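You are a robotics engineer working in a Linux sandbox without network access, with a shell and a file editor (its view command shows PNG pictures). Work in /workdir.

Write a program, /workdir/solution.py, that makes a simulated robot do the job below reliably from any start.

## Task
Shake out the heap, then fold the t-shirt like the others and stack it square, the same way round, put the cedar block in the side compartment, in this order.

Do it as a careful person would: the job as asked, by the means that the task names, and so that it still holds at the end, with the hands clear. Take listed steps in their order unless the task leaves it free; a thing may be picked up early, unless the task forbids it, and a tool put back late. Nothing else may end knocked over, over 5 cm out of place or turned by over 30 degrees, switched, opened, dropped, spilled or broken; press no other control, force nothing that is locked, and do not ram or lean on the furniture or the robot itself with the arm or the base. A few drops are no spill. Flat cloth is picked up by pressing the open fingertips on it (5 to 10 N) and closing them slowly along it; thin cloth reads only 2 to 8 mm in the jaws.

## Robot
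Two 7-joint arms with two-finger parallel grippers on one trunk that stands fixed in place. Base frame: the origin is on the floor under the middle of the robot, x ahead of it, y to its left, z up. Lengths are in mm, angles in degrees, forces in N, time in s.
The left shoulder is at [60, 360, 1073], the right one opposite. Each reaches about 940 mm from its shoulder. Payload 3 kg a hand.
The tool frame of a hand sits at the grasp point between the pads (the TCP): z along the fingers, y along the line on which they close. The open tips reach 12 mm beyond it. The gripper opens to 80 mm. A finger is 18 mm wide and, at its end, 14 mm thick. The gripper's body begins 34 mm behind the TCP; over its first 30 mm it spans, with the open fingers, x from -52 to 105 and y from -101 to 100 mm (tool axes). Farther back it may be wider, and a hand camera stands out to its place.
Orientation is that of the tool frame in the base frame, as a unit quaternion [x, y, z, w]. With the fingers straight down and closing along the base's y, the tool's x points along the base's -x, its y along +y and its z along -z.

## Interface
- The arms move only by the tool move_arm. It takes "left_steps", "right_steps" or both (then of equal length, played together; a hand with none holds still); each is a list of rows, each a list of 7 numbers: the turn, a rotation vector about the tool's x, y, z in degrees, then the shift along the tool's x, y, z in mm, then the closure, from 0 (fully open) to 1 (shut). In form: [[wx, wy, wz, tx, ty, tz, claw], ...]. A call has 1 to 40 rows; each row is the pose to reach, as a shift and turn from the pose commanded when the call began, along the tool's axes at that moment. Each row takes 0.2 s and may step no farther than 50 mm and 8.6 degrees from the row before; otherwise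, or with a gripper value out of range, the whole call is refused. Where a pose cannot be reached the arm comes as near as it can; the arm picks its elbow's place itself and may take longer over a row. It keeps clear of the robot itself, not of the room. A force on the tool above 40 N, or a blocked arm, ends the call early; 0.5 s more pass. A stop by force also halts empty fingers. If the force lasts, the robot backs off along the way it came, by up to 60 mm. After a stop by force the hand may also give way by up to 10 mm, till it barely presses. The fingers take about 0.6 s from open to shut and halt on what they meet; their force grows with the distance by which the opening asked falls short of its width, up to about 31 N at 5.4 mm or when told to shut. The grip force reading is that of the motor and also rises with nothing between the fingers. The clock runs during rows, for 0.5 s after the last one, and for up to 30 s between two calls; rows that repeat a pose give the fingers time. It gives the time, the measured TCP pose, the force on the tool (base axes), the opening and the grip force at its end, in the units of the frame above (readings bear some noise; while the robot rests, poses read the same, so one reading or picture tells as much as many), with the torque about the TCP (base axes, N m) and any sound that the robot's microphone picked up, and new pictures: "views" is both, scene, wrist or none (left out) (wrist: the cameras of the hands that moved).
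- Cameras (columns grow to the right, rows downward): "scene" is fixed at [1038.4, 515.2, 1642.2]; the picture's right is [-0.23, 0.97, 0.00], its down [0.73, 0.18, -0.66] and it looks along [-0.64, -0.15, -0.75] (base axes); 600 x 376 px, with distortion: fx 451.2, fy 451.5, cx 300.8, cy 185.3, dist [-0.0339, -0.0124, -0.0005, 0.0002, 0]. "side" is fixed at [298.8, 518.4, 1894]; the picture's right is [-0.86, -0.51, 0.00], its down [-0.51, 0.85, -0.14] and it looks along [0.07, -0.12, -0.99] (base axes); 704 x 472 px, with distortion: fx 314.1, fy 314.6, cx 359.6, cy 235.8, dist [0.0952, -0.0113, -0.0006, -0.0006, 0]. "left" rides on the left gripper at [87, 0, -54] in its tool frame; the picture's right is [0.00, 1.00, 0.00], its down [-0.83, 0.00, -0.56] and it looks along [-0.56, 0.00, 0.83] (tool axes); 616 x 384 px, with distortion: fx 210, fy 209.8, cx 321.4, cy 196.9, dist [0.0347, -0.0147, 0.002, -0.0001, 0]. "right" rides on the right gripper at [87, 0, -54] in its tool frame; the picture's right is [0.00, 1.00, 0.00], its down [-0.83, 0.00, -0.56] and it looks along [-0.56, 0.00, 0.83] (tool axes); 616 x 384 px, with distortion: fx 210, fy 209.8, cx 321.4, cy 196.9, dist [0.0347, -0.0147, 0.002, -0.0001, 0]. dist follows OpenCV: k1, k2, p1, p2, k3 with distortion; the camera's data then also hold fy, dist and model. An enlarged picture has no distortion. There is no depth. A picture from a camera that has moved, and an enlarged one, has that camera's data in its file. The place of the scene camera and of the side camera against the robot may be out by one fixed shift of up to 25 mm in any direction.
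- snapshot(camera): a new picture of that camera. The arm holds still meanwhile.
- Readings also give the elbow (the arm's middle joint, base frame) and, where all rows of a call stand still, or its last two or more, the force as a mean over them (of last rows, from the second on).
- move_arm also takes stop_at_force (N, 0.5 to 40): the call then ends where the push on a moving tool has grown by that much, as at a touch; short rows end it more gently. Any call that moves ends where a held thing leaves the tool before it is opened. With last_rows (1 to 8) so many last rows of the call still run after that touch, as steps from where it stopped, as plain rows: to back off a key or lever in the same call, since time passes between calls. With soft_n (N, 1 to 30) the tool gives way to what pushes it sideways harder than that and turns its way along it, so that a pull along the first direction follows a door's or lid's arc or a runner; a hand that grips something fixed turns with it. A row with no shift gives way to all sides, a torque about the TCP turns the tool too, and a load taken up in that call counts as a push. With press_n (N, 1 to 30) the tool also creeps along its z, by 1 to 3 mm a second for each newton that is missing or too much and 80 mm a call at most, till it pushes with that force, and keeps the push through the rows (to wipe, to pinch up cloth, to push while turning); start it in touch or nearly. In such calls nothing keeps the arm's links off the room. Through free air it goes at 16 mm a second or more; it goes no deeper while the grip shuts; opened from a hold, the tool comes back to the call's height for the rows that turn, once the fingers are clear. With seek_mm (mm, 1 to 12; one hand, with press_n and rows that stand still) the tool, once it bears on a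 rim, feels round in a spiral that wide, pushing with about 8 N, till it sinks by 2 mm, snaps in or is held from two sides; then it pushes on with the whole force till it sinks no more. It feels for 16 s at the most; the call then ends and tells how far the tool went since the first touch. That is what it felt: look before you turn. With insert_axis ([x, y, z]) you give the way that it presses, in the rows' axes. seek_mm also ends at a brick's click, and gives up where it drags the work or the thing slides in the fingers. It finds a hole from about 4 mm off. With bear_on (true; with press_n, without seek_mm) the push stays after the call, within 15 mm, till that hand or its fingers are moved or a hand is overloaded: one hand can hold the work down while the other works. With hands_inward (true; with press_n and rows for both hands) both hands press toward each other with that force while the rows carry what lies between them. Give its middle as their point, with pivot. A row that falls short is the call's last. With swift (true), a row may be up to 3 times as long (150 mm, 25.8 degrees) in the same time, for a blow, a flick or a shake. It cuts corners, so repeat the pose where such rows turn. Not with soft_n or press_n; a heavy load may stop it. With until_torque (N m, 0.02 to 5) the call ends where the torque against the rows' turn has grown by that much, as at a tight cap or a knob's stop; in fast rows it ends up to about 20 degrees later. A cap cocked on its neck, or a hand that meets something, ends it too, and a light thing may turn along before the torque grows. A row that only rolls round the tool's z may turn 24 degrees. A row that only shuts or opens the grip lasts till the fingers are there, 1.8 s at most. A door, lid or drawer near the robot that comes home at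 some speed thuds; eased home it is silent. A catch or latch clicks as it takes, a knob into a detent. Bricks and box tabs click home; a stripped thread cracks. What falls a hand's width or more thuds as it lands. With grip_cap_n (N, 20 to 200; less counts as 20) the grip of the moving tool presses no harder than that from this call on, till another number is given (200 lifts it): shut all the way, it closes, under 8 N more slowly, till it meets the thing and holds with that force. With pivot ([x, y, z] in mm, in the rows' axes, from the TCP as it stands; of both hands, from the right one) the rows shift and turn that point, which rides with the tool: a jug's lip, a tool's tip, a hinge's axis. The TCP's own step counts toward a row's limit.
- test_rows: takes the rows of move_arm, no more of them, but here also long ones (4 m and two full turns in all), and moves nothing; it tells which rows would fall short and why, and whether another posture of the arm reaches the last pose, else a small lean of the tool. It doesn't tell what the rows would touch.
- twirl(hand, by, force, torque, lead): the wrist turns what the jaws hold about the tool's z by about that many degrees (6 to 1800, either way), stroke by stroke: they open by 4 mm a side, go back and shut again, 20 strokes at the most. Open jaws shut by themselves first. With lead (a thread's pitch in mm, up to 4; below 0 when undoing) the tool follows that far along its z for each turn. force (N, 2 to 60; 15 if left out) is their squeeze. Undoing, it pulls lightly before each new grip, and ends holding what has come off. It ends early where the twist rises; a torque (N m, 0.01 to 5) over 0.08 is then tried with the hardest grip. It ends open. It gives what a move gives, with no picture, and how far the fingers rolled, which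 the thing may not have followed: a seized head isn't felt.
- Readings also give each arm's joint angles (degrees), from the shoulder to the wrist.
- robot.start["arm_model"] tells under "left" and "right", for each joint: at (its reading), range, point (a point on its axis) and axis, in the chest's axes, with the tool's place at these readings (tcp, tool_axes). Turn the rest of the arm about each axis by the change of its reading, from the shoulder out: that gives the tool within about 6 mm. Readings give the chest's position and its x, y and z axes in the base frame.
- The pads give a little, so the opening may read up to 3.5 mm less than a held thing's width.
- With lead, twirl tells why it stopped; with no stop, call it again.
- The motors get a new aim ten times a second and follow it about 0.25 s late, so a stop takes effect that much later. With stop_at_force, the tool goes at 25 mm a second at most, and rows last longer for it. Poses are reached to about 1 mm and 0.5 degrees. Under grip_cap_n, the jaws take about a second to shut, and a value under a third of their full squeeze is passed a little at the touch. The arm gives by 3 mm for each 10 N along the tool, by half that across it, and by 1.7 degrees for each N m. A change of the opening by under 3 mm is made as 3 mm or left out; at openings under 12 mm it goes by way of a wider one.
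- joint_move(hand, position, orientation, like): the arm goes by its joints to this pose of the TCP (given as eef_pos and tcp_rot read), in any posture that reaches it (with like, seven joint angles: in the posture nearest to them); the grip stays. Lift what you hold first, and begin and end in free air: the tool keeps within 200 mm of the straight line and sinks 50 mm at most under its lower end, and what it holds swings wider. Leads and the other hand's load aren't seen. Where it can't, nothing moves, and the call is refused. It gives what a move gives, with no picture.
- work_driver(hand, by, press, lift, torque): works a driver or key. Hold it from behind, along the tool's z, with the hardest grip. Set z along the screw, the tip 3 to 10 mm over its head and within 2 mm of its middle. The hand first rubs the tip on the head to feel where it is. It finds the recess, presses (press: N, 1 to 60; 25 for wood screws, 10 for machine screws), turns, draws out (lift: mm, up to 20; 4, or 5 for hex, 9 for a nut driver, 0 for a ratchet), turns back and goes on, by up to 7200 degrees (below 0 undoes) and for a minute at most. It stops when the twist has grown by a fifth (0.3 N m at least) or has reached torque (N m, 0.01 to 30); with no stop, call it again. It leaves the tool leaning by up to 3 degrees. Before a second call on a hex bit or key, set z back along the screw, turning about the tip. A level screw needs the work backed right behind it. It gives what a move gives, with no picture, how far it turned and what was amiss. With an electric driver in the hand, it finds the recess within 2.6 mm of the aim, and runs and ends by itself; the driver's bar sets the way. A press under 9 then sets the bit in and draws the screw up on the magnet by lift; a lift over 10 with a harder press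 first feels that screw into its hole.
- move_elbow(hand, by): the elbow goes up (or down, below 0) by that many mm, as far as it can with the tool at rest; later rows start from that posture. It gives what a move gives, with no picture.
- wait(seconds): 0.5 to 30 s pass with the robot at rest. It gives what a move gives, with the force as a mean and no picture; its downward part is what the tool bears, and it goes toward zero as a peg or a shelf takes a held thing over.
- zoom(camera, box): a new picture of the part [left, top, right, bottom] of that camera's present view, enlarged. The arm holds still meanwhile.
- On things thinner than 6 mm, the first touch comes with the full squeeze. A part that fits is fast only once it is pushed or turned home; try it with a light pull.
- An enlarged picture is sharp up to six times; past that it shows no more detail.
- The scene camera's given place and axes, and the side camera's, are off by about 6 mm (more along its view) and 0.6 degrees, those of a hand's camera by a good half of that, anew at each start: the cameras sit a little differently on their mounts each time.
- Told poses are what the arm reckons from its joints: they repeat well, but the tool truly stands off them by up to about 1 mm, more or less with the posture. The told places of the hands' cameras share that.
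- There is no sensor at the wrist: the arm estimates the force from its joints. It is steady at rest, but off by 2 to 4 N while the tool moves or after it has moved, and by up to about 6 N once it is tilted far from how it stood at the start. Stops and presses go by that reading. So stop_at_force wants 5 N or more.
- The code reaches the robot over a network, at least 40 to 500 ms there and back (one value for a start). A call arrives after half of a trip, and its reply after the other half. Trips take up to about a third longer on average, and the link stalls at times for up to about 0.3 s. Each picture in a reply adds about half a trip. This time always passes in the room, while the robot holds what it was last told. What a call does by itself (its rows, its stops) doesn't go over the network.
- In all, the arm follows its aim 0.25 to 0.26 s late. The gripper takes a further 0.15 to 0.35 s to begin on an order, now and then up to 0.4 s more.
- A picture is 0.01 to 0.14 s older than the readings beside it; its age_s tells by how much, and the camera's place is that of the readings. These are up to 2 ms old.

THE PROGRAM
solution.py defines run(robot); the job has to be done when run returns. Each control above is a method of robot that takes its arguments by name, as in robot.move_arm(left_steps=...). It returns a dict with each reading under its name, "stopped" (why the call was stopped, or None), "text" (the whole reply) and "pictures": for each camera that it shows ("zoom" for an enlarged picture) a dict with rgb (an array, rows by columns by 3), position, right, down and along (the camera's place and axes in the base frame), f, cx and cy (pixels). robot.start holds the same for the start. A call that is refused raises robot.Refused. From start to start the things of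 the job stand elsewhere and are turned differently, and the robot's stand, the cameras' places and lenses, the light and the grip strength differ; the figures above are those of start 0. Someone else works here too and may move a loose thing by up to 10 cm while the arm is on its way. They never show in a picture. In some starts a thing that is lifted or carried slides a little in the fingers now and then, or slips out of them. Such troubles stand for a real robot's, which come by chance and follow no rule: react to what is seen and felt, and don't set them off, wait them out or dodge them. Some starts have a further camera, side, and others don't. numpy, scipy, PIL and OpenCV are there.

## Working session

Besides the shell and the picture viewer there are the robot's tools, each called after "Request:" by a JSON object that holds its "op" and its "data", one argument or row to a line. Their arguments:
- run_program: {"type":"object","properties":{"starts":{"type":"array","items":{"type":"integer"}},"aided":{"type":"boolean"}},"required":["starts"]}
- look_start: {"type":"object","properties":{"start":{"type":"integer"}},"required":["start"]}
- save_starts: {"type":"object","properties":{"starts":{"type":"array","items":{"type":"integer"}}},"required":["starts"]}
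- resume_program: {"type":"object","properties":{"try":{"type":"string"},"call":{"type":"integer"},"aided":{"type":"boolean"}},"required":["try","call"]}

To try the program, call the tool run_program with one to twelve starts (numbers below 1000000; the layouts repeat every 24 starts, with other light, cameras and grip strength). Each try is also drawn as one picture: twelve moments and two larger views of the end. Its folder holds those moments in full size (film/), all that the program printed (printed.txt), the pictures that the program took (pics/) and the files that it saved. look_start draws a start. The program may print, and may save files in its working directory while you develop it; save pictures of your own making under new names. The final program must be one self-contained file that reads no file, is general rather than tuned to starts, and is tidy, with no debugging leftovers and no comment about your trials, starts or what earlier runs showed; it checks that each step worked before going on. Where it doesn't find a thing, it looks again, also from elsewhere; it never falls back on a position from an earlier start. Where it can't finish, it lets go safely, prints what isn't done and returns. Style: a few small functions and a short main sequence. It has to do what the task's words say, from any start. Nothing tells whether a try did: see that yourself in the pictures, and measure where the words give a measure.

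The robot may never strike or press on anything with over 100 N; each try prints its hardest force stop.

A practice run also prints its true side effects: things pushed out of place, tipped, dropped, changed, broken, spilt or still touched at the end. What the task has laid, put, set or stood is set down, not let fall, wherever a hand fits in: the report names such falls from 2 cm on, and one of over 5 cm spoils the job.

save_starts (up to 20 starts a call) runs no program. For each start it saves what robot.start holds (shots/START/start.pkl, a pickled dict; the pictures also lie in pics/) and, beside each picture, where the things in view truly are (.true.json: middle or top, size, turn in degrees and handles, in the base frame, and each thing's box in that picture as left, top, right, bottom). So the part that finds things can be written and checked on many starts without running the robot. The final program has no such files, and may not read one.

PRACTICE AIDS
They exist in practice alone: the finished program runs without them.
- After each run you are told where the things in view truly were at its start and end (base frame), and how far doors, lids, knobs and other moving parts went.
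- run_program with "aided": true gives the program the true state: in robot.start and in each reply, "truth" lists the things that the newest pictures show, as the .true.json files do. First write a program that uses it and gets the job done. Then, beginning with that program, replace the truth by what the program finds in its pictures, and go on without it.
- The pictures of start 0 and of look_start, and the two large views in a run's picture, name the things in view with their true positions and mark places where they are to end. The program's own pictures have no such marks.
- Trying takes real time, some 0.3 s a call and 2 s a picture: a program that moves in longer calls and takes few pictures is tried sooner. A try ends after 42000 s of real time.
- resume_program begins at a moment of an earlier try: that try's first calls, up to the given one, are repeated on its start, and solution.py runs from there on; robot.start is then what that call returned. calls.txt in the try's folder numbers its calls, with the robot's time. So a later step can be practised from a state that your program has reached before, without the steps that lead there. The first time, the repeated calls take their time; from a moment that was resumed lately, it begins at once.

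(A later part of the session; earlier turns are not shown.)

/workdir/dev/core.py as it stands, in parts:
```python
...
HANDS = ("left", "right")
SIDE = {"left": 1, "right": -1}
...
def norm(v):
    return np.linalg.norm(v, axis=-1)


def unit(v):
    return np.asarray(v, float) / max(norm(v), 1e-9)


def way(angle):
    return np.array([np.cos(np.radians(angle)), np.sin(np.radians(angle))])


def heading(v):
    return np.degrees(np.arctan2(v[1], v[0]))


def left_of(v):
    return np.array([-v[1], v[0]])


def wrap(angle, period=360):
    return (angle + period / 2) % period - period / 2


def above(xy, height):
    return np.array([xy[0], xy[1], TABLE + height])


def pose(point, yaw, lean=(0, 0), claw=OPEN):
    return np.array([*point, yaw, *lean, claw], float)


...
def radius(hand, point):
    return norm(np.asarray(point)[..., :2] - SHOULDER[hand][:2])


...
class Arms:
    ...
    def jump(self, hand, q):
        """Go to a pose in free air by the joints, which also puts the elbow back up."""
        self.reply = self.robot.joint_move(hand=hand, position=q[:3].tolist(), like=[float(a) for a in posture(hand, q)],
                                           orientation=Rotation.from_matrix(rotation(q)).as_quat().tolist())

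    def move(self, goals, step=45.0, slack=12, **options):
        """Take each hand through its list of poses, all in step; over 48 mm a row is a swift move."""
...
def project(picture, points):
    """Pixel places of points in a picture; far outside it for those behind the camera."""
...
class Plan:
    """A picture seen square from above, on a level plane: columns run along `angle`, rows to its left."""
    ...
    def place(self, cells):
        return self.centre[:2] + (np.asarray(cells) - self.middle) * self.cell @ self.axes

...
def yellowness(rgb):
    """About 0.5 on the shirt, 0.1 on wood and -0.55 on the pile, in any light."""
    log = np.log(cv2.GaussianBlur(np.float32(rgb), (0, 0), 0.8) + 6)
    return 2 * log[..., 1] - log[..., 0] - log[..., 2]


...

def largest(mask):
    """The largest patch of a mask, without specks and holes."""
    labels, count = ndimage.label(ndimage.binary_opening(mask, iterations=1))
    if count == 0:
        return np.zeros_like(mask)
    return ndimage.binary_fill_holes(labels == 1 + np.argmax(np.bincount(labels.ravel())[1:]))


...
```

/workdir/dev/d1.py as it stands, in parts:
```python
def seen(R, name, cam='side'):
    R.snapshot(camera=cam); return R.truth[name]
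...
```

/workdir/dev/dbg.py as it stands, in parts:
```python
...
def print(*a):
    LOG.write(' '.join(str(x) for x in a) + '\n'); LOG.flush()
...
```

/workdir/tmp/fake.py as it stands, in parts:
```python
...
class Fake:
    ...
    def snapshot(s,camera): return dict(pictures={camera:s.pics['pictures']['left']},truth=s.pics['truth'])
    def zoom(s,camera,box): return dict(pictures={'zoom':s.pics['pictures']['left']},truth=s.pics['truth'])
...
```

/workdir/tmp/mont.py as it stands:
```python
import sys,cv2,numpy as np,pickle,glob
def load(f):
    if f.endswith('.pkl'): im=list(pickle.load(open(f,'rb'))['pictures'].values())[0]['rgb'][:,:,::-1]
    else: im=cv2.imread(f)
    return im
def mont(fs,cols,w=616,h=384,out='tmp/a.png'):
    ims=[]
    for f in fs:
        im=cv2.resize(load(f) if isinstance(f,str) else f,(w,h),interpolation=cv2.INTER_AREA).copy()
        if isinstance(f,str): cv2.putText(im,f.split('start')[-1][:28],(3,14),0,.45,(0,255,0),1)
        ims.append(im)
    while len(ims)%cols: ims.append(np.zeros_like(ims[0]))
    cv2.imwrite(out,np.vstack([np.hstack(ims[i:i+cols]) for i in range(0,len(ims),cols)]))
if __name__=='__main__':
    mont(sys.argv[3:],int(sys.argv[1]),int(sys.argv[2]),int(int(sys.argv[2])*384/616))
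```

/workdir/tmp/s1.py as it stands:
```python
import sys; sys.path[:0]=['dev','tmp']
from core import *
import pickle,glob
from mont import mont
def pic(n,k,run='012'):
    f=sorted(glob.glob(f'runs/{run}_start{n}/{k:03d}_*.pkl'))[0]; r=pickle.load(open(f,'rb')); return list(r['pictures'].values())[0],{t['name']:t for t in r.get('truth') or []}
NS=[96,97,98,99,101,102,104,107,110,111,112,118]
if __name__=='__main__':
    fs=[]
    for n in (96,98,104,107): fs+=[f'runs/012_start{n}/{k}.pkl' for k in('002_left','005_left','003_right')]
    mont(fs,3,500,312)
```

View /workdir/tmp/a.png

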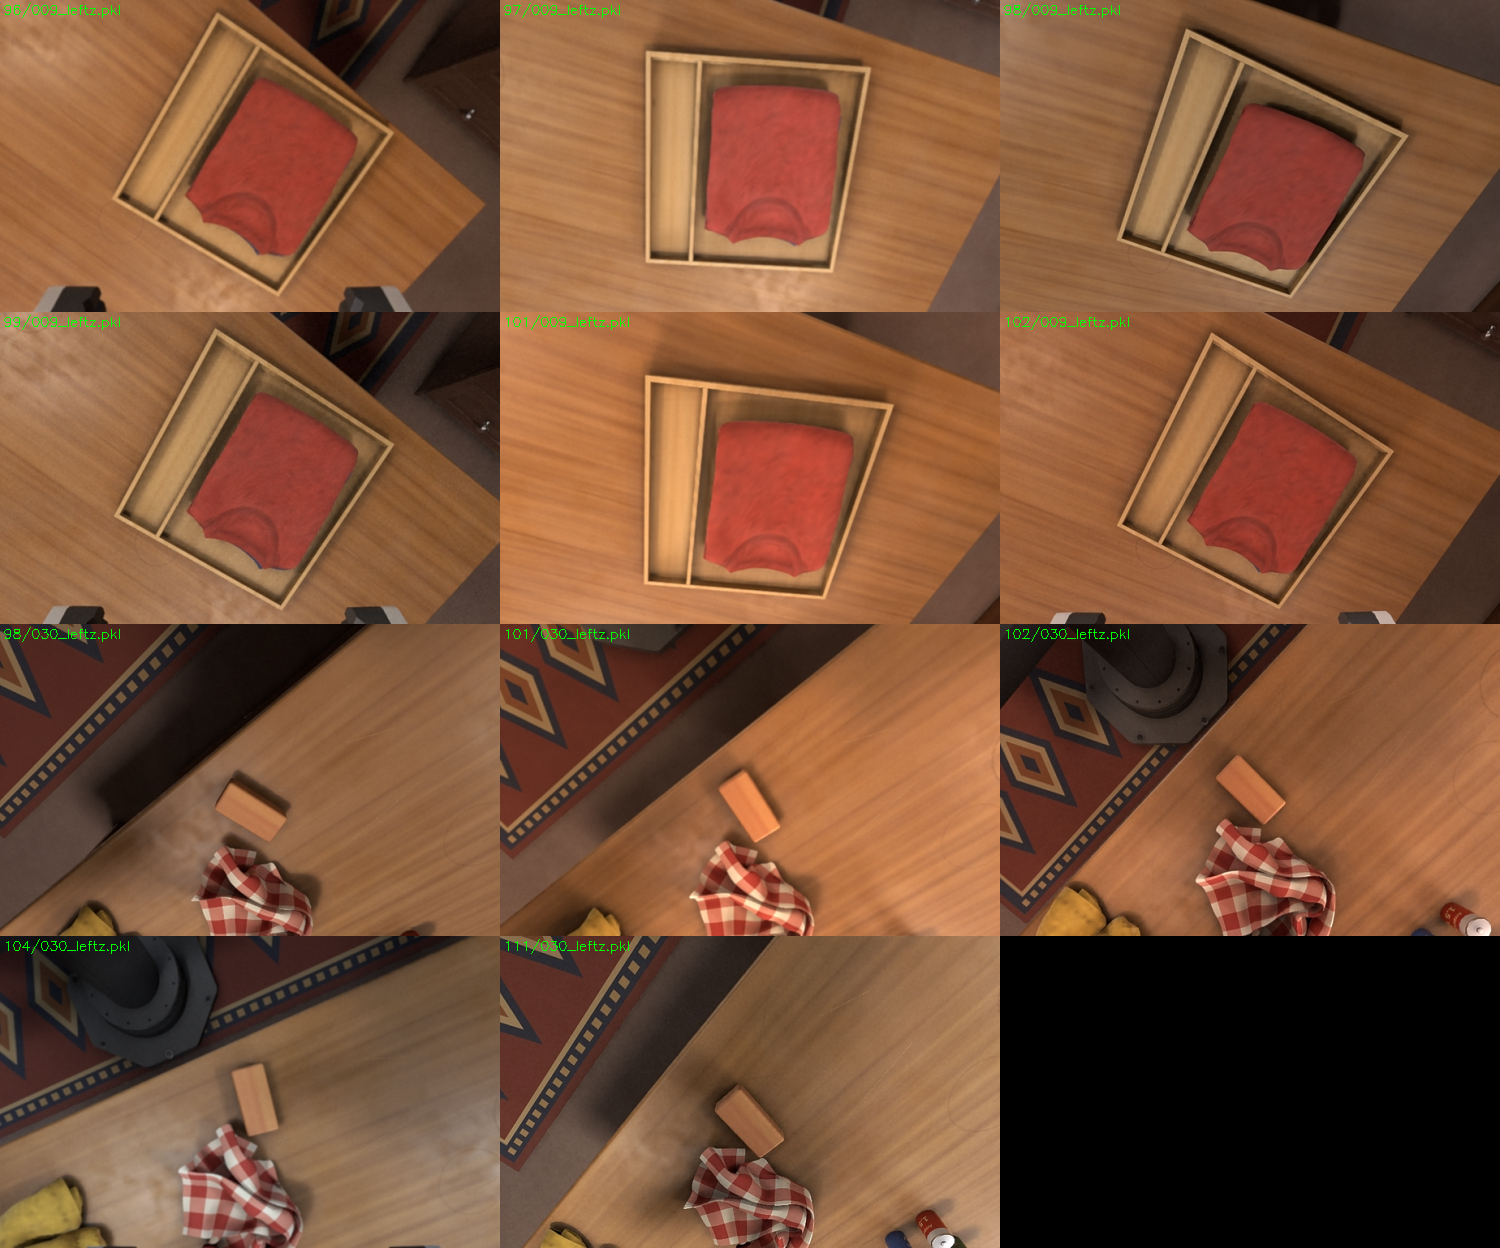

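```bash
cd /workdir; python tmp/mont.py 3 500 runs/008_start49/005_leftz.pkl runs/008_start49/007_leftz.pkl runs/008_start49/018_leftz.pkl runs/009_start49/006_leftz.pkl runs/009_start49/015_leftz.pkl runs/010_start49/014_leftz.pkl; sed -n '/^def main/,$p' dev/e2.py | head -60
```

```text
(no output)
```

View /workdir/tmp/a.png

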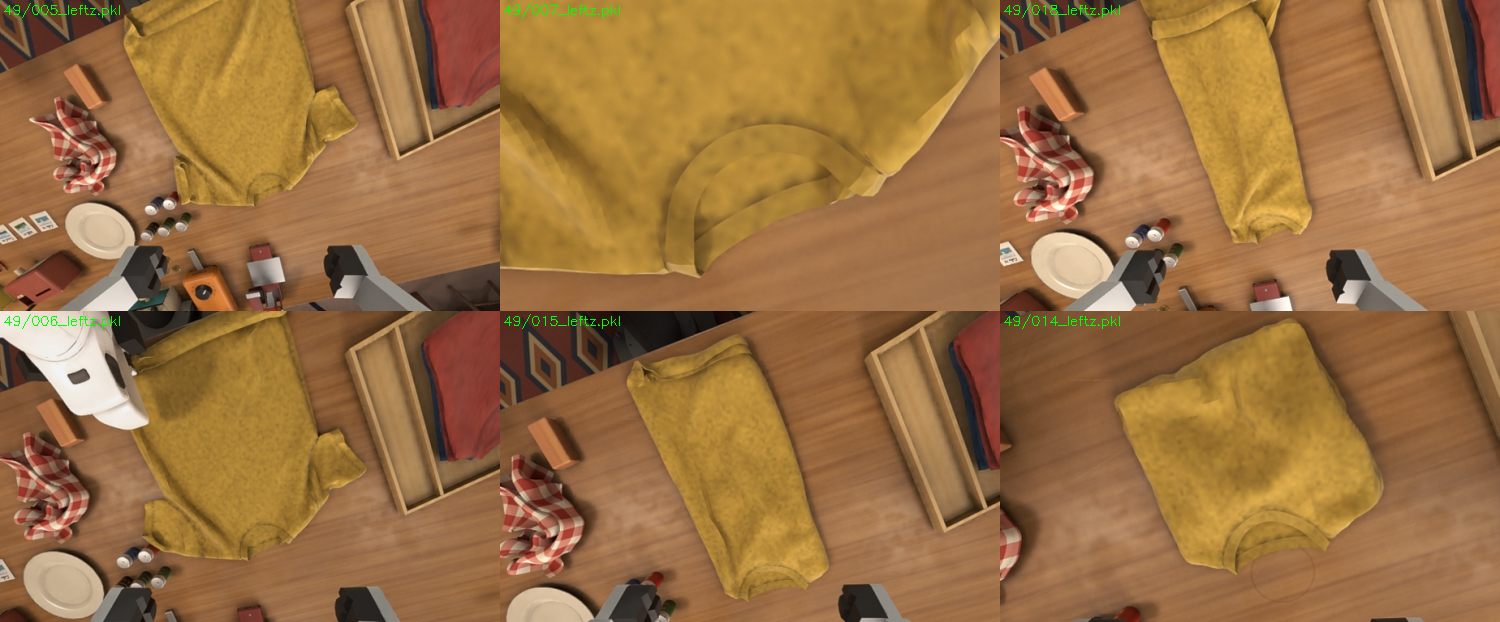

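```bash
cd /workdir; python - <<'E'
import sys; sys.path[:0]=['dev','tmp']
from s1 import *
ims=[]
def grid(P):
    im=np.ascontiguousarray(np.clip((P.rgb-P.rgb.mean())*1.6+110,0,255).astype(np.uint8)[...,::-1]); m=P.middle
    for k in range(-100,101,20):
        cv2.line(im,(int(m[0]+k/P.cell),0),(int(m[0]+k/P.cell),8 if k else 25),(255,255,255)); cv2.line(im,(0,int(m[1]+k/P.cell)),(8 if k else 25,int(m[1]+k/P.cell)),(255,255,255))
    return im
for run,k in (('008',7),('010',14)):
    p,T=pic(49,k,run); t=T['yellow t-shirt']; print(t)
    ims.append(grid(Plan(p,t['neck'],(220,220),.5,0)))
p,T=pic(97,9); t=T['linen tray']; c=np.array(T['side compartment']['top'][:2]); e=way(t['yaw']+90); print(t,T['folded t-shirt'])
ims.append(grid(Plan(p,above(c+left_of(e)*141+e*100,44),(220,220),.5,heading(e))))
mont(ims,3,441,441)
E
```

```text
{'name': 'yellow t-shirt', 'centre': [611.0, 167.0, 785.0], 'corners': [[396.0, 312.0, 800.0], [417.0, 20.0, 784.0], [756.0, -27.0, 792.0], [706.0, 390.0, 784.0]], 'top_z': 810.0, 'own_corners': [[411.0, 316.0, 806.0], [415.0, 40.0, 797.0], [757.0, -13.0, 805.0], [712.0, 382.0, 786.0]], 'lies_open': 0.87, 'neck': [805.0, 186.0, 782.0]}
{'name': 'yellow t-shirt', 'centre': [601.0, 171.0, 794.0], 'corners': [[504.0, 249.0, 799.0], [515.0, 51.0, 787.0], [702.0, 62.0, 784.0], [686.0, 294.0, 790.0]], 'top_z': 828.0, 'own_corners': [[663.0, 254.0, 792.0], [649.0, 84.0, 781.0], [630.0, 126.0, 786.0], [676.0, 194.0, 781.0]], 'lies_open': 0.33, 'neck': [720.0, 161.0, 782.0]}
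{'name': 'linen tray', 'centre': [625.0, 570.0, 791.0], 'size': [300.0, 300.0, 22.0], 'yaw': -78.0, 'tilt': 0, 'foot_top_z': [780.0, 802.0]} {'name': 'folded t-shirt', 'centre': [618.0, 605.0, 795.0], 'size': [189.0, 229.0, 21.0], 'yaw': -79.0, 'tilt': 0, 'foot_top_z': [785.0, 806.0]}
```

View /workdir/tmp/a.png

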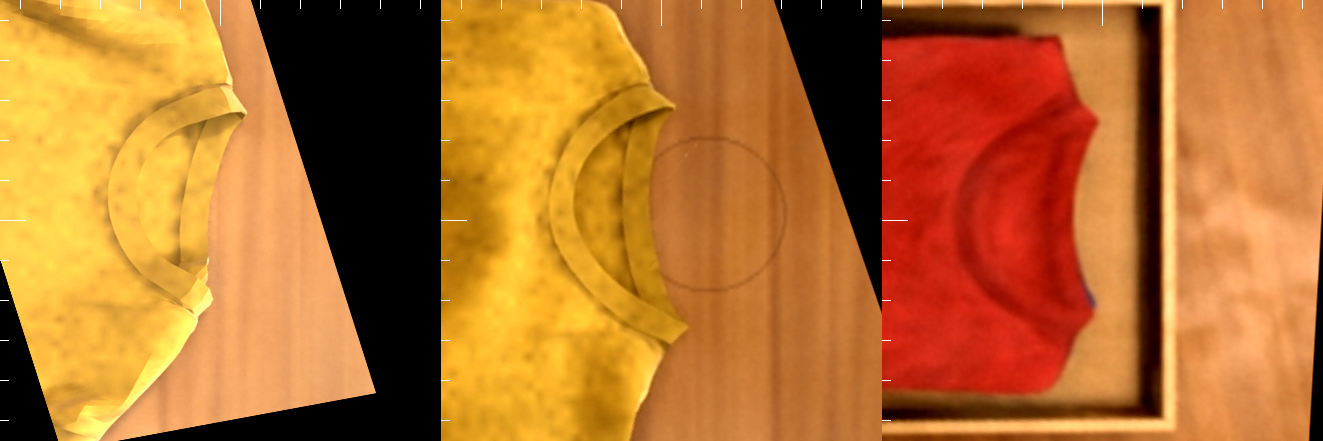

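```bash
cd /workdir; cat > dev/see.py <<'E'


def is_red(rgb):
    return (yellowness(rgb) < -0.25) & (rgb[..., 0] > 1.5 * rgb[..., 1])


def shade(plan, fine, coarse):
    """Brightness against the surroundings, between two scales in mm."""
    log = np.log(plan.rgb.mean(-1) + 6)
    return (cv2.GaussianBlur(log, (0, 0), fine / plan.cell) - cv2.GaussianBlur(log, (0, 0), coarse / plan.cell)) * plan.seen


def outline(plan, mask):
    """Middle, direction of the long side, length and width of the smallest rectangle round a patch."""
    middle, size, angle = cv2.minAreaRect(np.float32(plan.xy[mask]))
    return np.array(middle), way(angle + 90 * (size[1] > size[0])), max(size), min(size)


def match(plan, image, pattern, reach, angles, allowed=None):
    """(score, place, direction) where pattern(ahead, leftward) fits an image best; it reaches so many mm."""
    cells = int(reach / plan.cell)
    grid = np.stack(np.meshgrid(*[np.arange(-cells, cells + 1) * plan.cell] * 2), -1)
    best = (-np.inf, None, None)
    for angle in angles:
        weights = np.float32(pattern(grid @ way(angle - plan.angle), grid @ way(angle - plan.angle + 90)))
        scores = cv2.filter2D(np.float32(image), -1, weights / np.abs(weights).sum(), borderType=cv2.BORDER_CONSTANT)
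        _, score, _, cell = cv2.minMaxLoc(scores, None if allowed is None else np.uint8(allowed))
        if score > best[0]:
            best = (score, plan.place(cell), way(angle))
    return best


def ridge(distance, width):
    """Weights for a stripe against its two sides."""
    return (1 - (distance / width) ** 2) * np.exp(-(distance / width) ** 2 / 2)


def collar_pattern(ahead, aside):
    """The ribbed band of the front neckline, about the middle of the neck."""
    slope = 104 * aside / 56 ** 2
    distance = (ahead + 50 - 52 * (aside / 56) ** 2) / np.hypot(1, slope)
    return -ridge(distance, 7) * (ahead < -14)


def tray_pattern(ahead, aside):
    """The tray's rim and the wall of its side compartment, which lies ahead."""
    return (ridge(np.maximum(abs(ahead), abs(aside)) - 146, 4) + ridge(ahead - 79, 4) * (abs(aside) < 135))


def find_tray(picture, near):
    """The tray's middle and the direction from there to its side compartment."""
    plan = Plan(picture, above(near, TRAY_HEIGHT), (600, 600))
    image = np.clip(shade(plan, 1, 12), -0.2, 0.2)
    allowed = norm(plan.xy - near) < 130
    _, _, side = match(plan, image, tray_pattern, 230, range(0, 360, 3), allowed)
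    score, middle, side = match(plan, image, tray_pattern, 230, heading(side) + np.arange(-2, 2.1, 0.5), allowed)
    return middle, side, score


def find_pile(picture, near):
    """The middle of the top shirt on the pile, the direction of its collar, its length and its width."""
    plan = Plan(picture, above(near, PILE_HEIGHT - 6), (520, 520), 1.5)
    mask = largest(is_red(plan.rgb))
    middle, along, length, width = outline(plan, mask)
    score, neck, collar = match(plan, shade(plan, 1, 15) * ndimage.binary_erosion(mask, iterations=4), collar_pattern, 80,
                                heading(along) + np.array([0, 180]))
    return middle, collar, length, width, score, (neck - middle) @ collar, (neck - middle) @ left_of(collar)
E
cat > tmp/s2.py <<'E'
from s1 import *
import time
TRAY_HEIGHT,PILE_HEIGHT=22,46
exec(open('dev/see.py').read())
np.set_printoptions(precision=1,suppress=True)
if __name__=='__main__':
  for n in NS:
    for f in sorted(glob.glob(f'runs/012_start{n}/*z.pkl'))[:2]:
        r=pickle.load(open(f,'rb')); p=r['pictures']['zoom']; T={t['name']:t for t in r['truth']}
        t=T['linen tray']; c=np.array(t['centre'][:2]); s=unit(np.array(T['side compartment']['top'][:2])-c); t0=time.time()
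        m,side,sc=find_tray(p,c+[30,-40]); t1=time.time()-t0
        P=find_pile(p,c); reds=[x for x in r['truth'] if x['name']=='folded t-shirt']; red=max(reds,key=lambda x:x['centre'][2]); e=left_of(s)
        d=P[0]-red['centre'][:2]
        print(n,f'tray {m-c} {wrap(heading(side)-heading(s)):.1f} {sc:.3f} {t1:.1f}s | pile along {d@e:.0f} left {d@left_of(e):.0f} turn {wrap(heading(P[1])-red["yaw"]-90,180):.1f} dir {P[1]@e:.0f}',np.round(P[2:4]),f'{P[4]:.3f}',np.round(P[5:]),red['size'],red['foot_top_z'], np.round([(P[0]-m)@e,(P[0]-m)@left_of(e),wrap(heading(P[1])-heading(e))]))
E
cd /workdir; python tmp/s2.py
```

```text
96 tray [-2. -4.] -0.2 0.127 1.6s | pile along -7 left 1 turn -0.7 dir 1 [219. 183.] 0.047 [91.  3.] [189.0, 229.0, 21.0] [806.0, 826.0] [-8. 31.  1.]
97 tray [-2. -6.] -0.7 0.145 1.2s | pile along -6 left -4 turn -0.3 dir 1 [217. 181.] 0.040 [91.  3.] [189.0, 229.0, 21.0] [806.0, 826.0] [-8. 30.  1.]
98 tray [-2.  2.] 0.1 0.140 1.5s | pile along -7 left 2 turn -0.1 dir 1 [218. 185.] 0.044 [94.  3.] [189.0, 229.0, 21.0] [806.0, 826.0] [-10.  30.   1.]
98 tray [0. 2.] 0.2 0.134 1.2s | pile along -6 left 4 turn -0.2 dir 1 [216. 183.] 0.048 [93. -1.] [189.0, 229.0, 21.0] [806.0, 826.0] [-10.  31.   2.]
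99 tray [-2. -2.] 0.5 0.128 1.4s | pile along -3 left 2 turn -1.2 dir 1 [219. 183.] 0.045 [91.  3.] [189.0, 229.0, 21.0] [806.0, 826.0] [-6. 31.  1.]
99 tray [-2.  0.] 0.1 0.128 1.5s | pile along -3 left 2 turn 1.4 dir 1 [220. 185.] 0.047 [90.  0.] [189.0, 229.0, 21.0] [806.0, 826.0] [-6. 31.  3.]
101 tray [4. 2.] 0.3 0.110 1.5s | pile along -2 left 1 turn 0.2 dir 1 [220. 185.] 0.035 [93.  2.] [189.0, 229.0, 21.0] [806.0, 826.0] [-11.  30.   1.]
101 tray [2. 0.] -0.8 0.122 1.2s | pile along -3 left 2 turn -0.0 dir 1 [218. 186.] 0.038 [93.  1.] [189.0, 229.0, 21.0] [806.0, 826.0] [-9. 32.  1.]
102 tray [-2. -2.] 0.1 0.142 1.1s | pile along -5 left -0 turn -0.4 dir 1 [216. 182.] 0.047 [91.  2.] [189.0, 229.0, 21.0] [806.0, 826.0] [-9. 31.  1.]
102 tray [-2.  2.] -0.0 0.141 1.3s | pile along -3 left 1 turn 0.4 dir 1 [216. 182.] 0.046 [89.  2.] [189.0, 229.0, 21.0] [806.0, 826.0] [-6. 30.  1.]
104 tray [-6.  0.] 0.0 0.138 1.4s | pile along -10 left -2 turn 0.9 dir 1 [215. 185.] 0.042 [93.  2.] [189.0, 229.0, 21.0] [806.0, 826.0] [-10.  28.   2.]
104 tray [-6.  2.] 0.4 0.144 1.4s | pile along -8 left 0 turn 0.0 dir 1 [216. 184.] 0.046 [91.  1.] [189.0, 229.0, 21.0] [806.0, 826.0] [-7. 31.  2.]
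107 tray [-4.  0.] -0.1 0.148 1.3s | pile along -7 left 1 turn 0.6 dir 1 [217. 181.] 0.036 [91.  2.] [189.0, 229.0, 21.0] [806.0, 826.0] [-8. 29.  2.]
107 tray [-4.  2.] 0.6 0.143 1.4s | pile along -7 left -0 turn 0.4 dir 1 [217. 182.] 0.033 [92.  0.] [189.0, 229.0, 21.0] [806.0, 826.0] [-8. 30.  2.]
110 tray [-2.  2.] -0.1 0.138 1.4s | pile along -5 left 3 turn 0.4 dir 1 [217. 182.] 0.046 [92.  2.] [189.0, 229.0, 21.0] [806.0, 826.0] [-8. 30.  1.]
110 tray [0. 2.] 0.1 0.143 1.5s | pile along -4 left 1 turn 1.4 dir 1 [217. 182.] 0.046 [91.  0.] [189.0, 229.0, 21.0] [806.0, 826.0] [-8. 29.  2.]
111 tray [ 0. -2.] -0.3 0.145 1.5s | pile along -4 left -1 turn -0.1 dir 1 [216. 182.] 0.041 [91.  2.] [189.0, 229.0, 21.0] [806.0, 826.0] [-9. 30.  1.]
111 tray [0. 0.] -0.3 0.136 1.5s | pile along -4 left 1 turn 0.7 dir 1 [216. 181.] 0.043 [92.  1.] [189.0, 229.0, 21.0] [806.0, 826.0] [-9. 30.  1.]
112 tray [0. 2.] -0.0 0.137 1.6s | pile along -6 left 2 turn -0.2 dir 1 [216. 180.] 0.042 [93.  4.] [189.0, 229.0, 21.0] [806.0, 826.0] [-11.  29.   1.]
112 tray [0. 2.] -0.1 0.140 1.6s | pile along -6 left 2 turn -0.4 dir 1 [216. 182.] 0.041 [93.  1.] [189.0, 229.0, 21.0] [806.0, 826.0] [-10.  30.   1.]
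118 tray [-6. -4.] 0.2 0.132 1.6s | pile along -12 left -3 turn 0.2 dir 1 [214. 178.] 0.037 [92.  3.] [189.0, 229.0, 21.0] [806.0, 826.0] [-10.  29.   2.]
118 tray [-6.  0.] 0.1 0.121 1.6s | pile along -10 left -3 turn -0.2 dir 1 [214. 180.] 0.040 [93.  1.] [189.0, 229.0, 21.0] [806.0, 826.0] [-10.  30.   1.]
```

```bash
cd /workdir; cat >> dev/see.py <<'E'


def is_woody(rgb):
    red, green, blue = np.moveaxis(cv2.GaussianBlur(rgb, (0, 0), 0.8), -1, 0)
    return (abs(yellowness(rgb) - 0.04) < 0.22) & (red > 1.08 * green) & (green > 1.02 * blue) & (red < 2.1 * green) & (red > 50)


def edges(plan, blur):
    """How sharply the colour changes, as a share of itself in a mm."""
    log = cv2.GaussianBlur(np.log(plan.rgb + 12), (0, 0), blur / plan.cell)
    return np.hypot(*np.gradient(log, axis=(0, 1))).max(-1) / plan.cell


def block_distance(ahead, aside):
    return np.maximum(abs(ahead) - BLOCK[0] / 2, abs(aside) - BLOCK[1] / 2)


def find_block(picture, near, size, cell):
    """(score, middle, lengthwise direction) of the likeliest block: a reddish, wooden oblong with an edge all round."""
    plan = Plan(picture, above(near, BLOCK[2]), size, cell)
    woody = is_woody(plan.rgb) & plan.seen
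    rim = np.minimum(edges(plan, cell * 0.6), 0.04) * 25
    red = np.clip(-yellowness(plan.rgb), -0.2, 0.15)
    allowed = ndimage.distance_transform_edt(woody) * cell > 10
    best = (-np.inf, None, None)
    for angle in range(0, 180, 4):
        def mean(image, zone):
            return weighed(plan, image, lambda a, b: zone(a, b, block_distance(a, b)), 55, angle)
        sides = [mean(rim, lambda a, b, d: np.exp(-(d / 2.5) ** 2) * side(a, b)) for side in (
            lambda a, b: (a > 28) & (abs(b) < 13), lambda a, b: (a < -28) & (abs(b) < 13),
            lambda a, b: (b > 10) & (abs(a) < 30), lambda a, b: (b < -10) & (abs(a) < 30))]
        score = (np.min(sides, 0) + np.mean(sides, 0)) / 2 - 2 * mean(rim, lambda a, b, d: d < -6) - 2 * mean(~woody, lambda a, b, d: d < -4)
        score += 3 * (mean(red, lambda a, b, d: d < -3) - mean(red, lambda a, b, d: abs(d - 9) < 5))
        _, top, _, at = cv2.minMaxLoc(score, np.uint8(allowed))
        if top > best[0]:
            best = (top, plan.place(at), way(angle))
    return best


def weighed(plan, image, pattern, reach, angle):
    """The mean of an image round each cell, weighed by pattern(ahead, leftward), which reaches so many mm."""
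    cells = int(reach / plan.cell)
    grid = np.stack(np.meshgrid(*[np.arange(-cells, cells + 1) * plan.cell] * 2), -1)
    weights = np.float32(pattern(grid @ way(angle - plan.angle), grid @ way(angle - plan.angle + 90)))
    return cv2.filter2D(np.float32(image), -1, weights / np.abs(weights).sum(), borderType=cv2.BORDER_CONSTANT)
E
cat > tmp/s3.py <<'E'
from s1 import *
import time
TRAY_HEIGHT,PILE_HEIGHT,BLOCK=22,46,(70,34,22)
exec(open('dev/see.py').read())
np.set_printoptions(precision=1,suppress=True)
for n in NS:
    b=pic(n,5)[1]['cedar block']; c=np.array(b['centre'][:2]); out=[]; t0=time.time()
    for k in (2,3,5):
        p,T=pic(n,k); s,m,d=find_block(p,(600,100),(900,1700),3.)
        out.append(f'{s:.2f} '+(f'{m-c}{wrap(heading(d)-b["yaw"]-90,180):.0f}' if norm(m-c)<30 else 'X'+('v' if 'cedar block' in T else '')))
    out.append(f'({time.time()-t0:.0f}s)')
    for f in sorted(glob.glob(f'runs/012_start{n}/03[0-3]*z.pkl')):
        r=pickle.load(open(f,'rb')); p=r['pictures']['zoom']; b={t['name']:t for t in r['truth']}['cedar block']; c=np.array(b['centre'][:2])
        s,m,d=find_block(p,c+[10,-7],(340,340),1.5); out.append(f'{s:.2f} {m-c}{wrap(heading(d)-b["yaw"]-90,180):.0f}')
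    print(n,' | '.join(out))
E
python tmp/s3.py
```

```text
96 0.61 [-5.  2.]0 | 0.30 Xv | 0.50 [-5.  2.]0 | (15s)
97 0.61 Xv | 0.68 [3. 0.]3 | 0.60 [-6.  0.]3 | (14s)
98 0.44 [-1.  7.]0 | 0.42 Xv | 0.35 Xv | (14s) | 0.38 [-2.  2.]0 | 0.38 [-0.5  2. ]0
99 0.63 [-3.  3.]1 | 0.26 Xv | 0.24 Xv | (13s) | 0.45 [-2.  2.]-3 | 0.37 [-2.  2.]1
101 0.58 [0. 1.]3 | 0.62 [ 0. -2.]3 | 0.56 Xv | (13s) | 0.53 [1.  0.5]-1 | 0.45 [-0.5  2. ]-1
102 0.55 [1. 5.]0 | 0.71 [ 1. -1.]0 | 0.65 [-2.  2.]0 | (13s) | 0.52 [-0.5  2. ]4 | 0.50 [-2.   3.5]0
104 0.54 [-4.  3.]0 | 0.41 Xv | 0.62 [-1.  6.]0 | (13s) | 0.48 [-3.5  5. ]0 | 0.39 [-2.  5.]0
107 0.49 Xv | 0.69 [ 2. -3.]0 | 0.49 [-4.  0.]0 | (13s) | 0.55 [ 1. -1.]0 | 0.49 [ 2.5 -1. ]0
110 0.61 [2. 5.]2 | 0.57 [ -4. -10.]2 | 0.51 [-1.  2.]2 | (13s) | 0.55 [-0.5  0.5]2 | 0.58 [-2.  2.]2
111 0.45 [-2.  1.]-3 | 0.66 [-2. -8.]5 | 0.44 [-2.  4.]-3 | (13s) | 0.47 [-0.5  2. ]1 | 0.47 [-0.5  2. ]1
112 0.65 [-3. 10.]1 | 0.69 [0. 4.]1 | 0.69 [-3.  4.]1 | (12s) | 0.59 [-2.   3.5]1 | 0.55 [-3.5  5. ]1
118 0.38 Xv | 0.60 [-1. -1.]3 | 0.52 [-7.  5.]-1 | (12s) | 0.51 [-6.5  3.5]3 | 0.48 [-6.5  3.5]3
```

```bash
cd /workdir; cat >> dev/see.py <<'E'


def signed_distance(mask, cell):
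    return (ndimage.distance_transform_edt(mask) - ndimage.distance_transform_edt(~mask)) * cell


class Table:
    """Where the table top is and where it is clear, from several pictures."""

    def __init__(self, pictures):
        plans = [Plan(picture, above((550, 100), 0), (1300, 2000), 4) for picture in pictures]
        self.plan = plan = plans[0]
        near = np.minimum(*(radius(h, plan.xy) for h in HANDS)) < 950
        bare = np.zeros_like(near)
        for p in plans:
            woody = is_woody(p.rgb) & p.seen & (edges(p, 3) < 0.017)
            if woody.any():
                bare |= ndimage.binary_opening(woody & (p.rgb[..., 0] > 0.6 * np.percentile(p.rgb[woody, 0], 80)), iterations=2)
        self.bare = largest(bare, fill=False)
        self.top = cv2.fillConvexPoly(np.zeros(near.shape, np.uint8), cv2.convexHull(cv2.findNonZero(np.uint8(self.bare))), 1) > 0
        def find(colour):
            patches = [largest(colour(p.rgb) & p.seen & self.top & near, 4) for p in plans]
            return max(patches, key=np.sum)
        self.heap, self.pile = find(is_yellow), find(is_red)
E
python - <<'E'
s=open('dev/core.py').read()
s=s.replace('''def largest(mask):
    """The largest patch of a mask, without specks and holes."""
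    labels, count = ndimage.label(ndimage.binary_opening(mask, iterations=1))
    if count == 0:
        return np.zeros_like(mask)
    return ndimage.binary_fill_holes(labels == 1 + np.argmax(np.bincount(labels.ravel())[1:]))''','''def largest(mask, trim=1, fill=True):
    """The largest patch of a mask, without specks and holes."""
    labels, count = ndimage.label(ndimage.binary_opening(mask, iterations=trim))
    patch = labels == 1 + np.argmax(np.bincount(labels.ravel(), minlength=2)[1:])
    return ndimage.binary_fill_holes(patch) if fill else patch''')
open('dev/core.py','w').write(s)
E
cat > tmp/s4.py <<'E'
from s1 import *
TRAY_HEIGHT,PILE_HEIGHT,BLOCK=22,46,(70,34,22)
exec(open('dev/see.py').read())
ims=[]
for n in NS:
    ps=[pic(n,k)[0] for k in (2,3,5,7)]; t=Table(ps); out=None
    for p in ps:
        P=Plan(p,t.plan.centre,(1300,2000),4)
        if out is None: out=P.rgb*0; seen=P.seen*False
        ok=P.seen&(project(p,np.dstack([P.xy,np.full(P.seen.shape,780)]))[...,1]<250); out[~seen&ok]=P.rgb[~seen&ok]; seen|=ok
    out=np.ascontiguousarray(out[...,::-1].astype(np.uint8))
    for m,c in((t.bare,(0,255,0)),(t.top,(255,255,255)),(t.heap,(255,0,0)),(t.pile,(255,255,0))): cv2.drawContours(out,cv2.findContours(np.uint8(m),cv2.RETR_LIST,1)[0],-1,c,1)
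    if n in (97,98,99,101,104,107,118):
      for p in ps[:3]:
        s,m,d=find_block(p,(600,100),(900,1700),3.); cv2.circle(out,tuple(int(x) for x in t.plan.cells(m)),10,(255,0,255),2)
    ims.append(np.ascontiguousarray(out.transpose(1,0,2)))
mont(ims,3,501,325)
E
python tmp/s4.py
```

```text
(no output)
```

View /workdir/tmp/a.png

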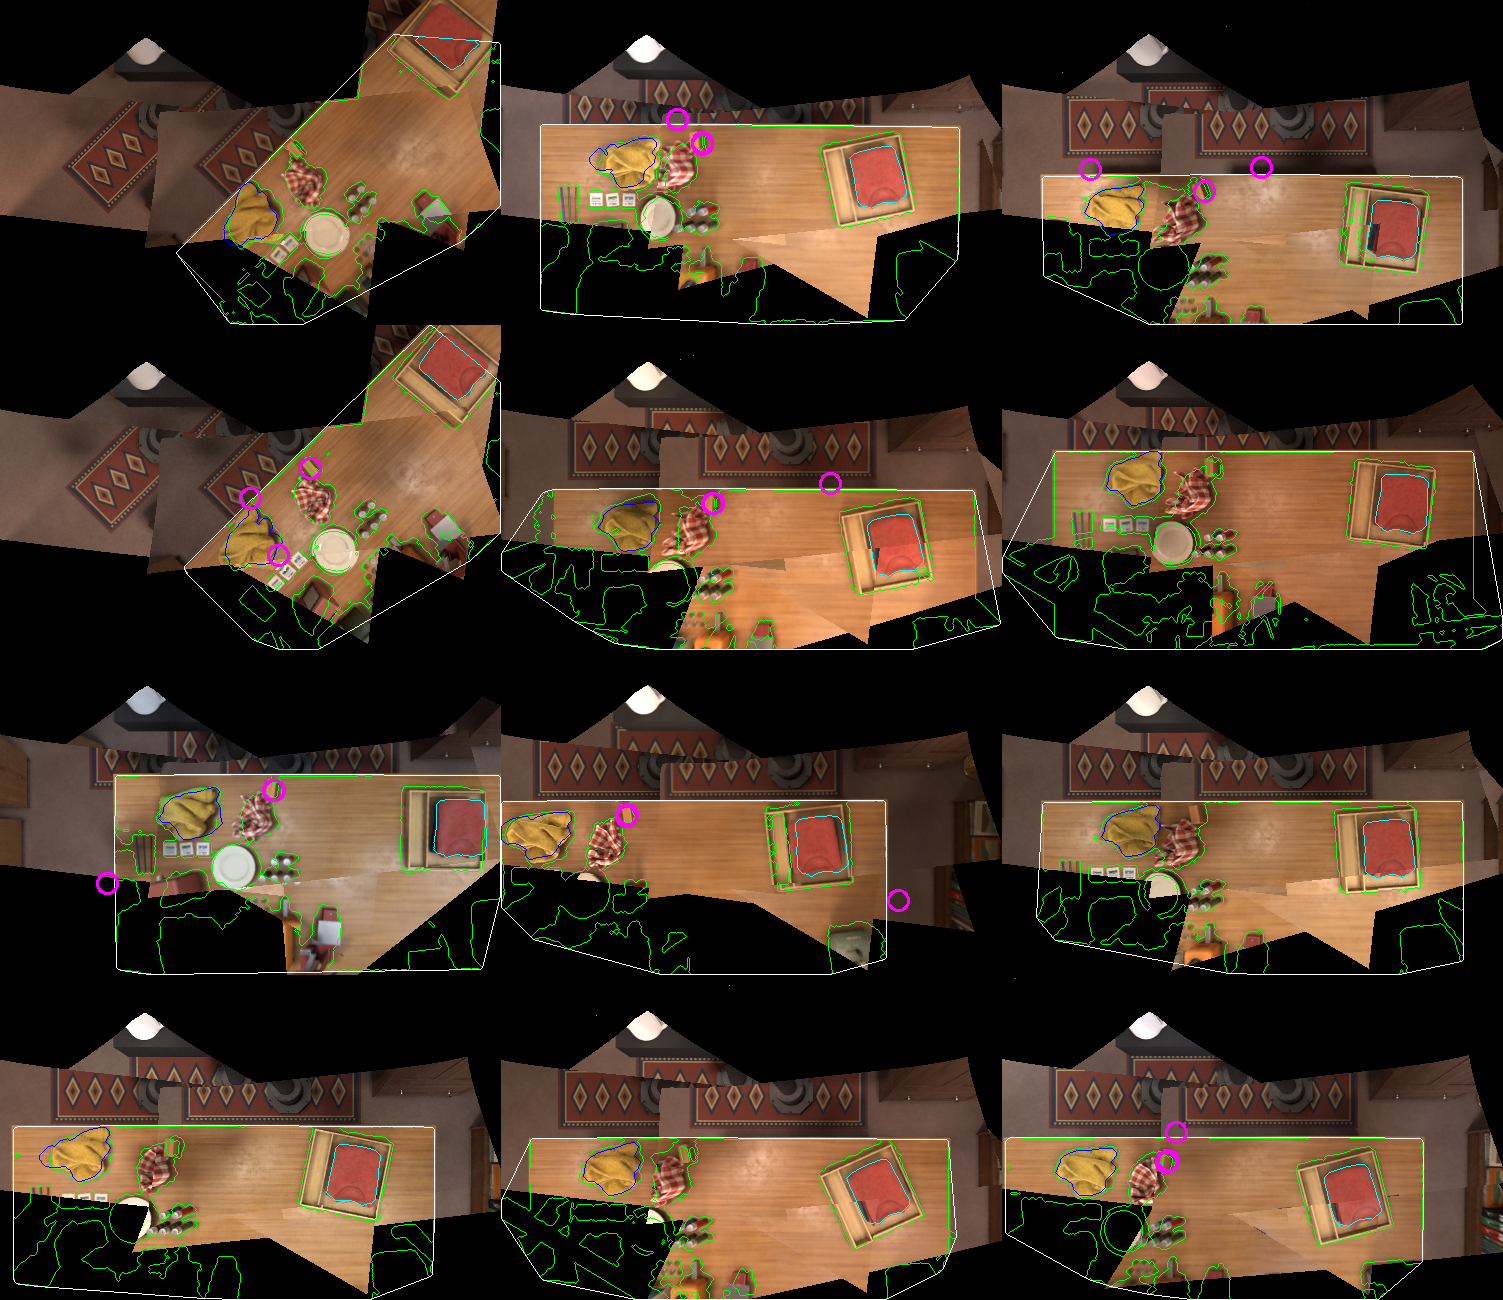

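```bash
cd /workdir; cat > dev/d2.py <<'E'
def main(arms, R):
    q = pose((650, 330, 1100), -90 - 13)
    arms.jump('left', q)
    r = R.zoom(camera='scene', box=[300, 0, 480, 150]); R.snapshot(camera='scene')
    for mid, a in (((560, 60), 0), ((600, 300), -25)):
      d = way(a); n = left_of(d)
      for ll, lr in ((0, 10), (8, 8), (5, 20), (12, 12), (15, 15)):
        def spot(h, gap): return pose(above(np.array(mid) + SIDE[h] * n * gap / 2, 130), a - SIDE[h] * 90, -SIDE[h] * n * (ll if h == 'left' else lr), 1)
        try:
            if (ll, lr) == (0, 10):
                arms.jump('left', spot('left', 420)); arms.jump('right', spot('right', 280))
            arms.move({h: [spot(h, 280)] for h in HANDS}, slack=99)
            arms.move({h: [spot(h, 100)] for h in HANDS}, step=8, slack=999)
            print('GAP', mid, ll, lr, round(norm(arms['left'][:2] - arms['right'][:2])), arms.reply['text'][-260:].replace('\n', ' '))
        except Exception as e: print('ERR', e)
    arms.move({h: [spot(h, 400)] for h in HANDS}, slack=99)
    arms.move({'left': [pose((560, 500, 1000), 80)]}, slack=99)
    arms.reply = R.move_elbow(hand='left', by=300); print(arms.reply['text'][-200:])
E
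cat dev/core.py dev/dbg.py dev/ex.py dev/d2.py > solution.py
```

```text
(no output)
```

Request:
{"op": "run_program", "data": {
  "starts": [1],
  "aided": true
}}

```text
start 1: the program ran to its end; ended at 68 s after 30 calls; force stops 0; side effects: none; picture: runs/013_start1/film.png
truly, at the start (base frame, mm): yellow t-shirt middle [552.0, -377.0, 806.0], its own corners (two of the hem, then the upper outer ends) [[535.0, -369.0, 781.0], [564.0, -429.0, 781.0], [584.0, -467.0, 785.0], [492.0, -299.0, 781.0]], the middle of its top edge [544.0, -492.0, 781.0], 24% lying open; cedar block middle [477.0, -95.0, 791.0], turned -85.0 degrees; side compartment top [649.0, 459.0, 785.0], turned -78.0 degrees; photo slide middle [700.0, -390.0, 781.0], turned -91.0 degrees; checked napkin middle [585.0, -168.0, 803.0], its own corners [[675.0, -199.0, 807.0], [604.0, -238.0, 796.0], [573.0, -245.0, 794.0], [514.0, -127.0, 780.0]], 25% lying open; photo slide middle [700.0, -455.0, 781.0], turned -84.0 degrees; battery middle [740.0, -40.0, 805.0], turned -48.0 degrees; photo slide middle [700.0, -520.0, 781.0], turned -90.0 degrees; battery middle [740.0, -85.0, 805.0], turned 161.0 degrees; coin saucer middle [770.0, -260.0, 789.0], turned 90.0 degrees; viewer switch middle [800.0, -512.0, 816.0], turned to 0.0 degrees (shut 0.0, open 60.0); rechargeable battery middle [800.0, -40.0, 805.0], turned -71.0 degrees; blunt pencil middle [725.0, -600.0, 783.0], turned -90.0 degrees; slide viewer middle [843.0, -463.0, 827.0], turned -79.0 degrees; rechargeable battery middle [800.0, -85.0, 805.0], turned -180.0 degrees; blunt pencil middle [725.0, -626.0, 783.0], turned -87.0 degrees
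truly, at the end (base frame, mm): yellow t-shirt middle [552.0, -377.0, 806.0], its own corners (two of the hem, then the upper outer ends) [[535.0, -369.0, 781.0], [564.0, -429.0, 781.0], [584.0, -467.0, 785.0], [492.0, -299.0, 781.0]], the middle of its top edge [544.0, -492.0, 781.0], 24% lying open; cedar block middle [477.0, -95.0, 791.0], turned -85.0 degrees; side compartment top [649.0, 459.0, 785.0], turned -78.0 degrees; folded t-shirt middle [614.0, 597.0, 816.0], turned -77.0 degrees; linen tray middle [625.0, 570.0, 791.0], turned -78.0 degrees; folded t-shirt middle [618.0, 605.0, 795.0], turned -79.0 degrees; battery middle [740.0, -40.0, 805.0], turned -48.0 degrees; checked napkin middle [585.0, -168.0, 803.0], its own corners [[675.0, -199.0, 807.0], [604.0, -238.0, 796.0], [573.0, -245.0, 794.0], [514.0, -127.0, 780.0]], 25% lying open; battery middle [740.0, -85.0, 805.0], turned 161.0 degrees; rechargeable battery middle [800.0, -40.0, 805.0], turned -71.0 degrees; rechargeable battery middle [800.0, -85.0, 805.0], turned -180.0 degrees; battery middle [800.0, -130.0, 805.0], turned -157.0 degrees
truly, parts that move: viewer switch turns from 0 (shut) to 60 (open) degrees: 0 at the start, 0 to 0 on the way, 0 at the end; viewer contact arm turns from 0 (shut) to 100 (open) degrees: 100 at the start, 100 to 100 on the way, 100 at the end; repeat switch slides from 0 (shut) to 30 (open) mm: 0 at the start, 0 to 0 on the way, 0 at the end; adding machine plus key slides from 0 (shut) to 4 (open) mm: -0 at the start, -0 to -0 on the way, -0 at the end; adding machine three key slides from 0 (shut) to 4 (open) mm: -0 at the start, -0 to -0 on the way, -0 at the end; adding machine minus key slides from 0 (shut) to 4 (open) mm: -0 at the start, -0 to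 -0 on the way, -0 at the end
```

```bash
cd /workdir; cut -c1-330 runs/013_start1/log.txt | grep -v "^left_\|^right_\|^chest\|^time\|^$" | grep "GAP\|ERR\|#2[6-9]\|#30\|Trace\|elbow"; python tmp/mont.py 2 700 runs/013_start1/002_scenez.pkl runs/013_start1/003_scene.pkl
```

```text
GAP (560, 60) 0 10 100 bow: [230.9, -264.1, 1333.8] left joints allow a turn about the tool's z of: [180.0, 0.0] right joints allow a turn about the tool's z of: [0.0, -190.0] chest position: [-0.1, -0.0, 1073.1] chest axes: [[1.0, 0.0, 0.0001], [0.0, 1.0, 0.0], [-0.0001, 0.0, 1.0]]
GAP (560, 60) 8 8 100 : [232.1, -261.8, 1333.1] left joints allow a turn about the tool's z of: [180.0, -30.0] right joints allow a turn about the tool's z of: [70.0, -190.0] chest position: [-0.0, -0.0, 1073.1] chest axes: [[1.0, -0.0001, 0.0], [0.0001, 1.0, 0.0], [0.0, 0.0, 1.0]]
GAP (560, 60) 5 20 98 elbow: [236.0, -280.1, 1335.9] left joints allow a turn about the tool's z of: [180.0, -130.0] right joints allow a turn about the tool's z of: [200.0, -190.0] chest position: [-0.0, -0.0, 1073.1] chest axes: [[1.0, 0.0, 0.0], [0.0, 1.0, 0.0], [0.0, 0.0, 1.0]]
GAP (560, 60) 12 12 100  [230.9, -267.0, 1335.9] left joints allow a turn about the tool's z of: [180.0, -130.0] right joints allow a turn about the tool's z of: [180.0, -190.0] chest position: [0.1, -0.0, 1073.1] chest axes: [[1.0, 0.0, -0.0001], [0.0, 1.0, 0.0], [0.0001, 0.0, 1.0]]
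GAP (560, 60) 15 15 99 [233.2, -272.1, 1336.0] left joints allow a turn about the tool's z of: [180.0, -190.0] right joints allow a turn about the tool's z of: [200.0, -190.0] chest position: [-0.1, -0.0, 1073.1] chest axes: [[1.0, 0.0, 0.0001], [0.0, 1.0, 0.0], [-0.0001, 0.0, 1.0]]
GAP (600, 300) 0 10 100 lbow: [238.9, -115.1, 1194.0] left joints allow a turn about the tool's z of: [130.0, 0.0] right joints allow a turn about the tool's z of: [0.0, -200.0] chest position: [-0.0, 0.1, 1073.1] chest axes: [[1.0, 0.0, 0.0], [0.0, 1.0, -0.0001], [0.0, 0.0001, 1.0]]
GAP (600, 300) 8 8 100 _elbow: [242.0, -113.0, 1184.9] left joints allow a turn about the tool's z of: [130.0, -10.0] right joints allow a turn about the tool's z of: [150.0, -200.0] chest position: [-0.0, -0.0, 1073.1] chest axes: [[1.0, 0.0, 0.0], [0.0, 1.0, 0.0], [0.0, 0.0, 1.0]]
GAP (600, 300) 5 20 101  [230.0, -125.0, 1223.0] left joints allow a turn about the tool's z of: [130.0, -190.0] right joints allow a turn about the tool's z of: [160.0, -210.0] chest position: [0.1, -0.0, 1073.1] chest axes: [[1.0, 0.0, -0.0001], [0.0, 1.0, 0.0], [0.0001, 0.0, 1.0]]
GAP (600, 300) 12 12 100  [235.9, -117.1, 1200.9] left joints allow a turn about the tool's z of: [130.0, -80.0] right joints allow a turn about the tool's z of: [150.0, -200.0] chest position: [-0.1, -0.0, 1073.1] chest axes: [[1.0, 0.0, 0.0001], [0.0, 1.0, 0.0], [-0.0001, 0.0, 1.0]]
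  #26 t=56.5 (230) 3 L[659 426 910] F[0 1 2] o0.0 j[ -59   41   57  107  -24   60 -108] R[542 173 910] F[1 1 1] o0.0 j[ 57  35 -11  98  19  35 -31] 
  #27 t=59.5 (243) 12 L[622 346 910] F[0 1 1] o0.0 j[ -60   36   62  118  -23   52 -101] R[578 255 910] F[0 0 0] o0.0 j[ 57  51 -12  70  18  46 -25] 
GAP (600, 300) 15 15 100 [234.0, -119.9, 1210.8] left joints allow a turn about the tool's z of: [130.0, -240.0] right joints allow a turn about the tool's z of: [150.0, -210.0] chest position: [-0.0, -0.1, 1073.1] chest axes: [[1.0, 0.0, 0.0], [0.0, 1.0, 0.0001], [0.0, -0.0001, 1.0]]
  #28 t=61.1 (250) 4 L[684 482 909] F[-1  1  1] o0.0 j[ -58   45   54   98  -25   64 -112] R[515 119 910] F[1 1 1] o0.0 j[ 59  26 -13 113  21  28 -34] 
  #29 t=67.1 (278) 27 L[560 500 999] F[0 2 1] o79.8 j[-46   0  30 130   0  50  64] 
  #30 t=68.0 (283) move_elbow L[ 560  500 1000] F[-1  2  1] o79.8 j[-46   0  30 130   0  50  64] 
```

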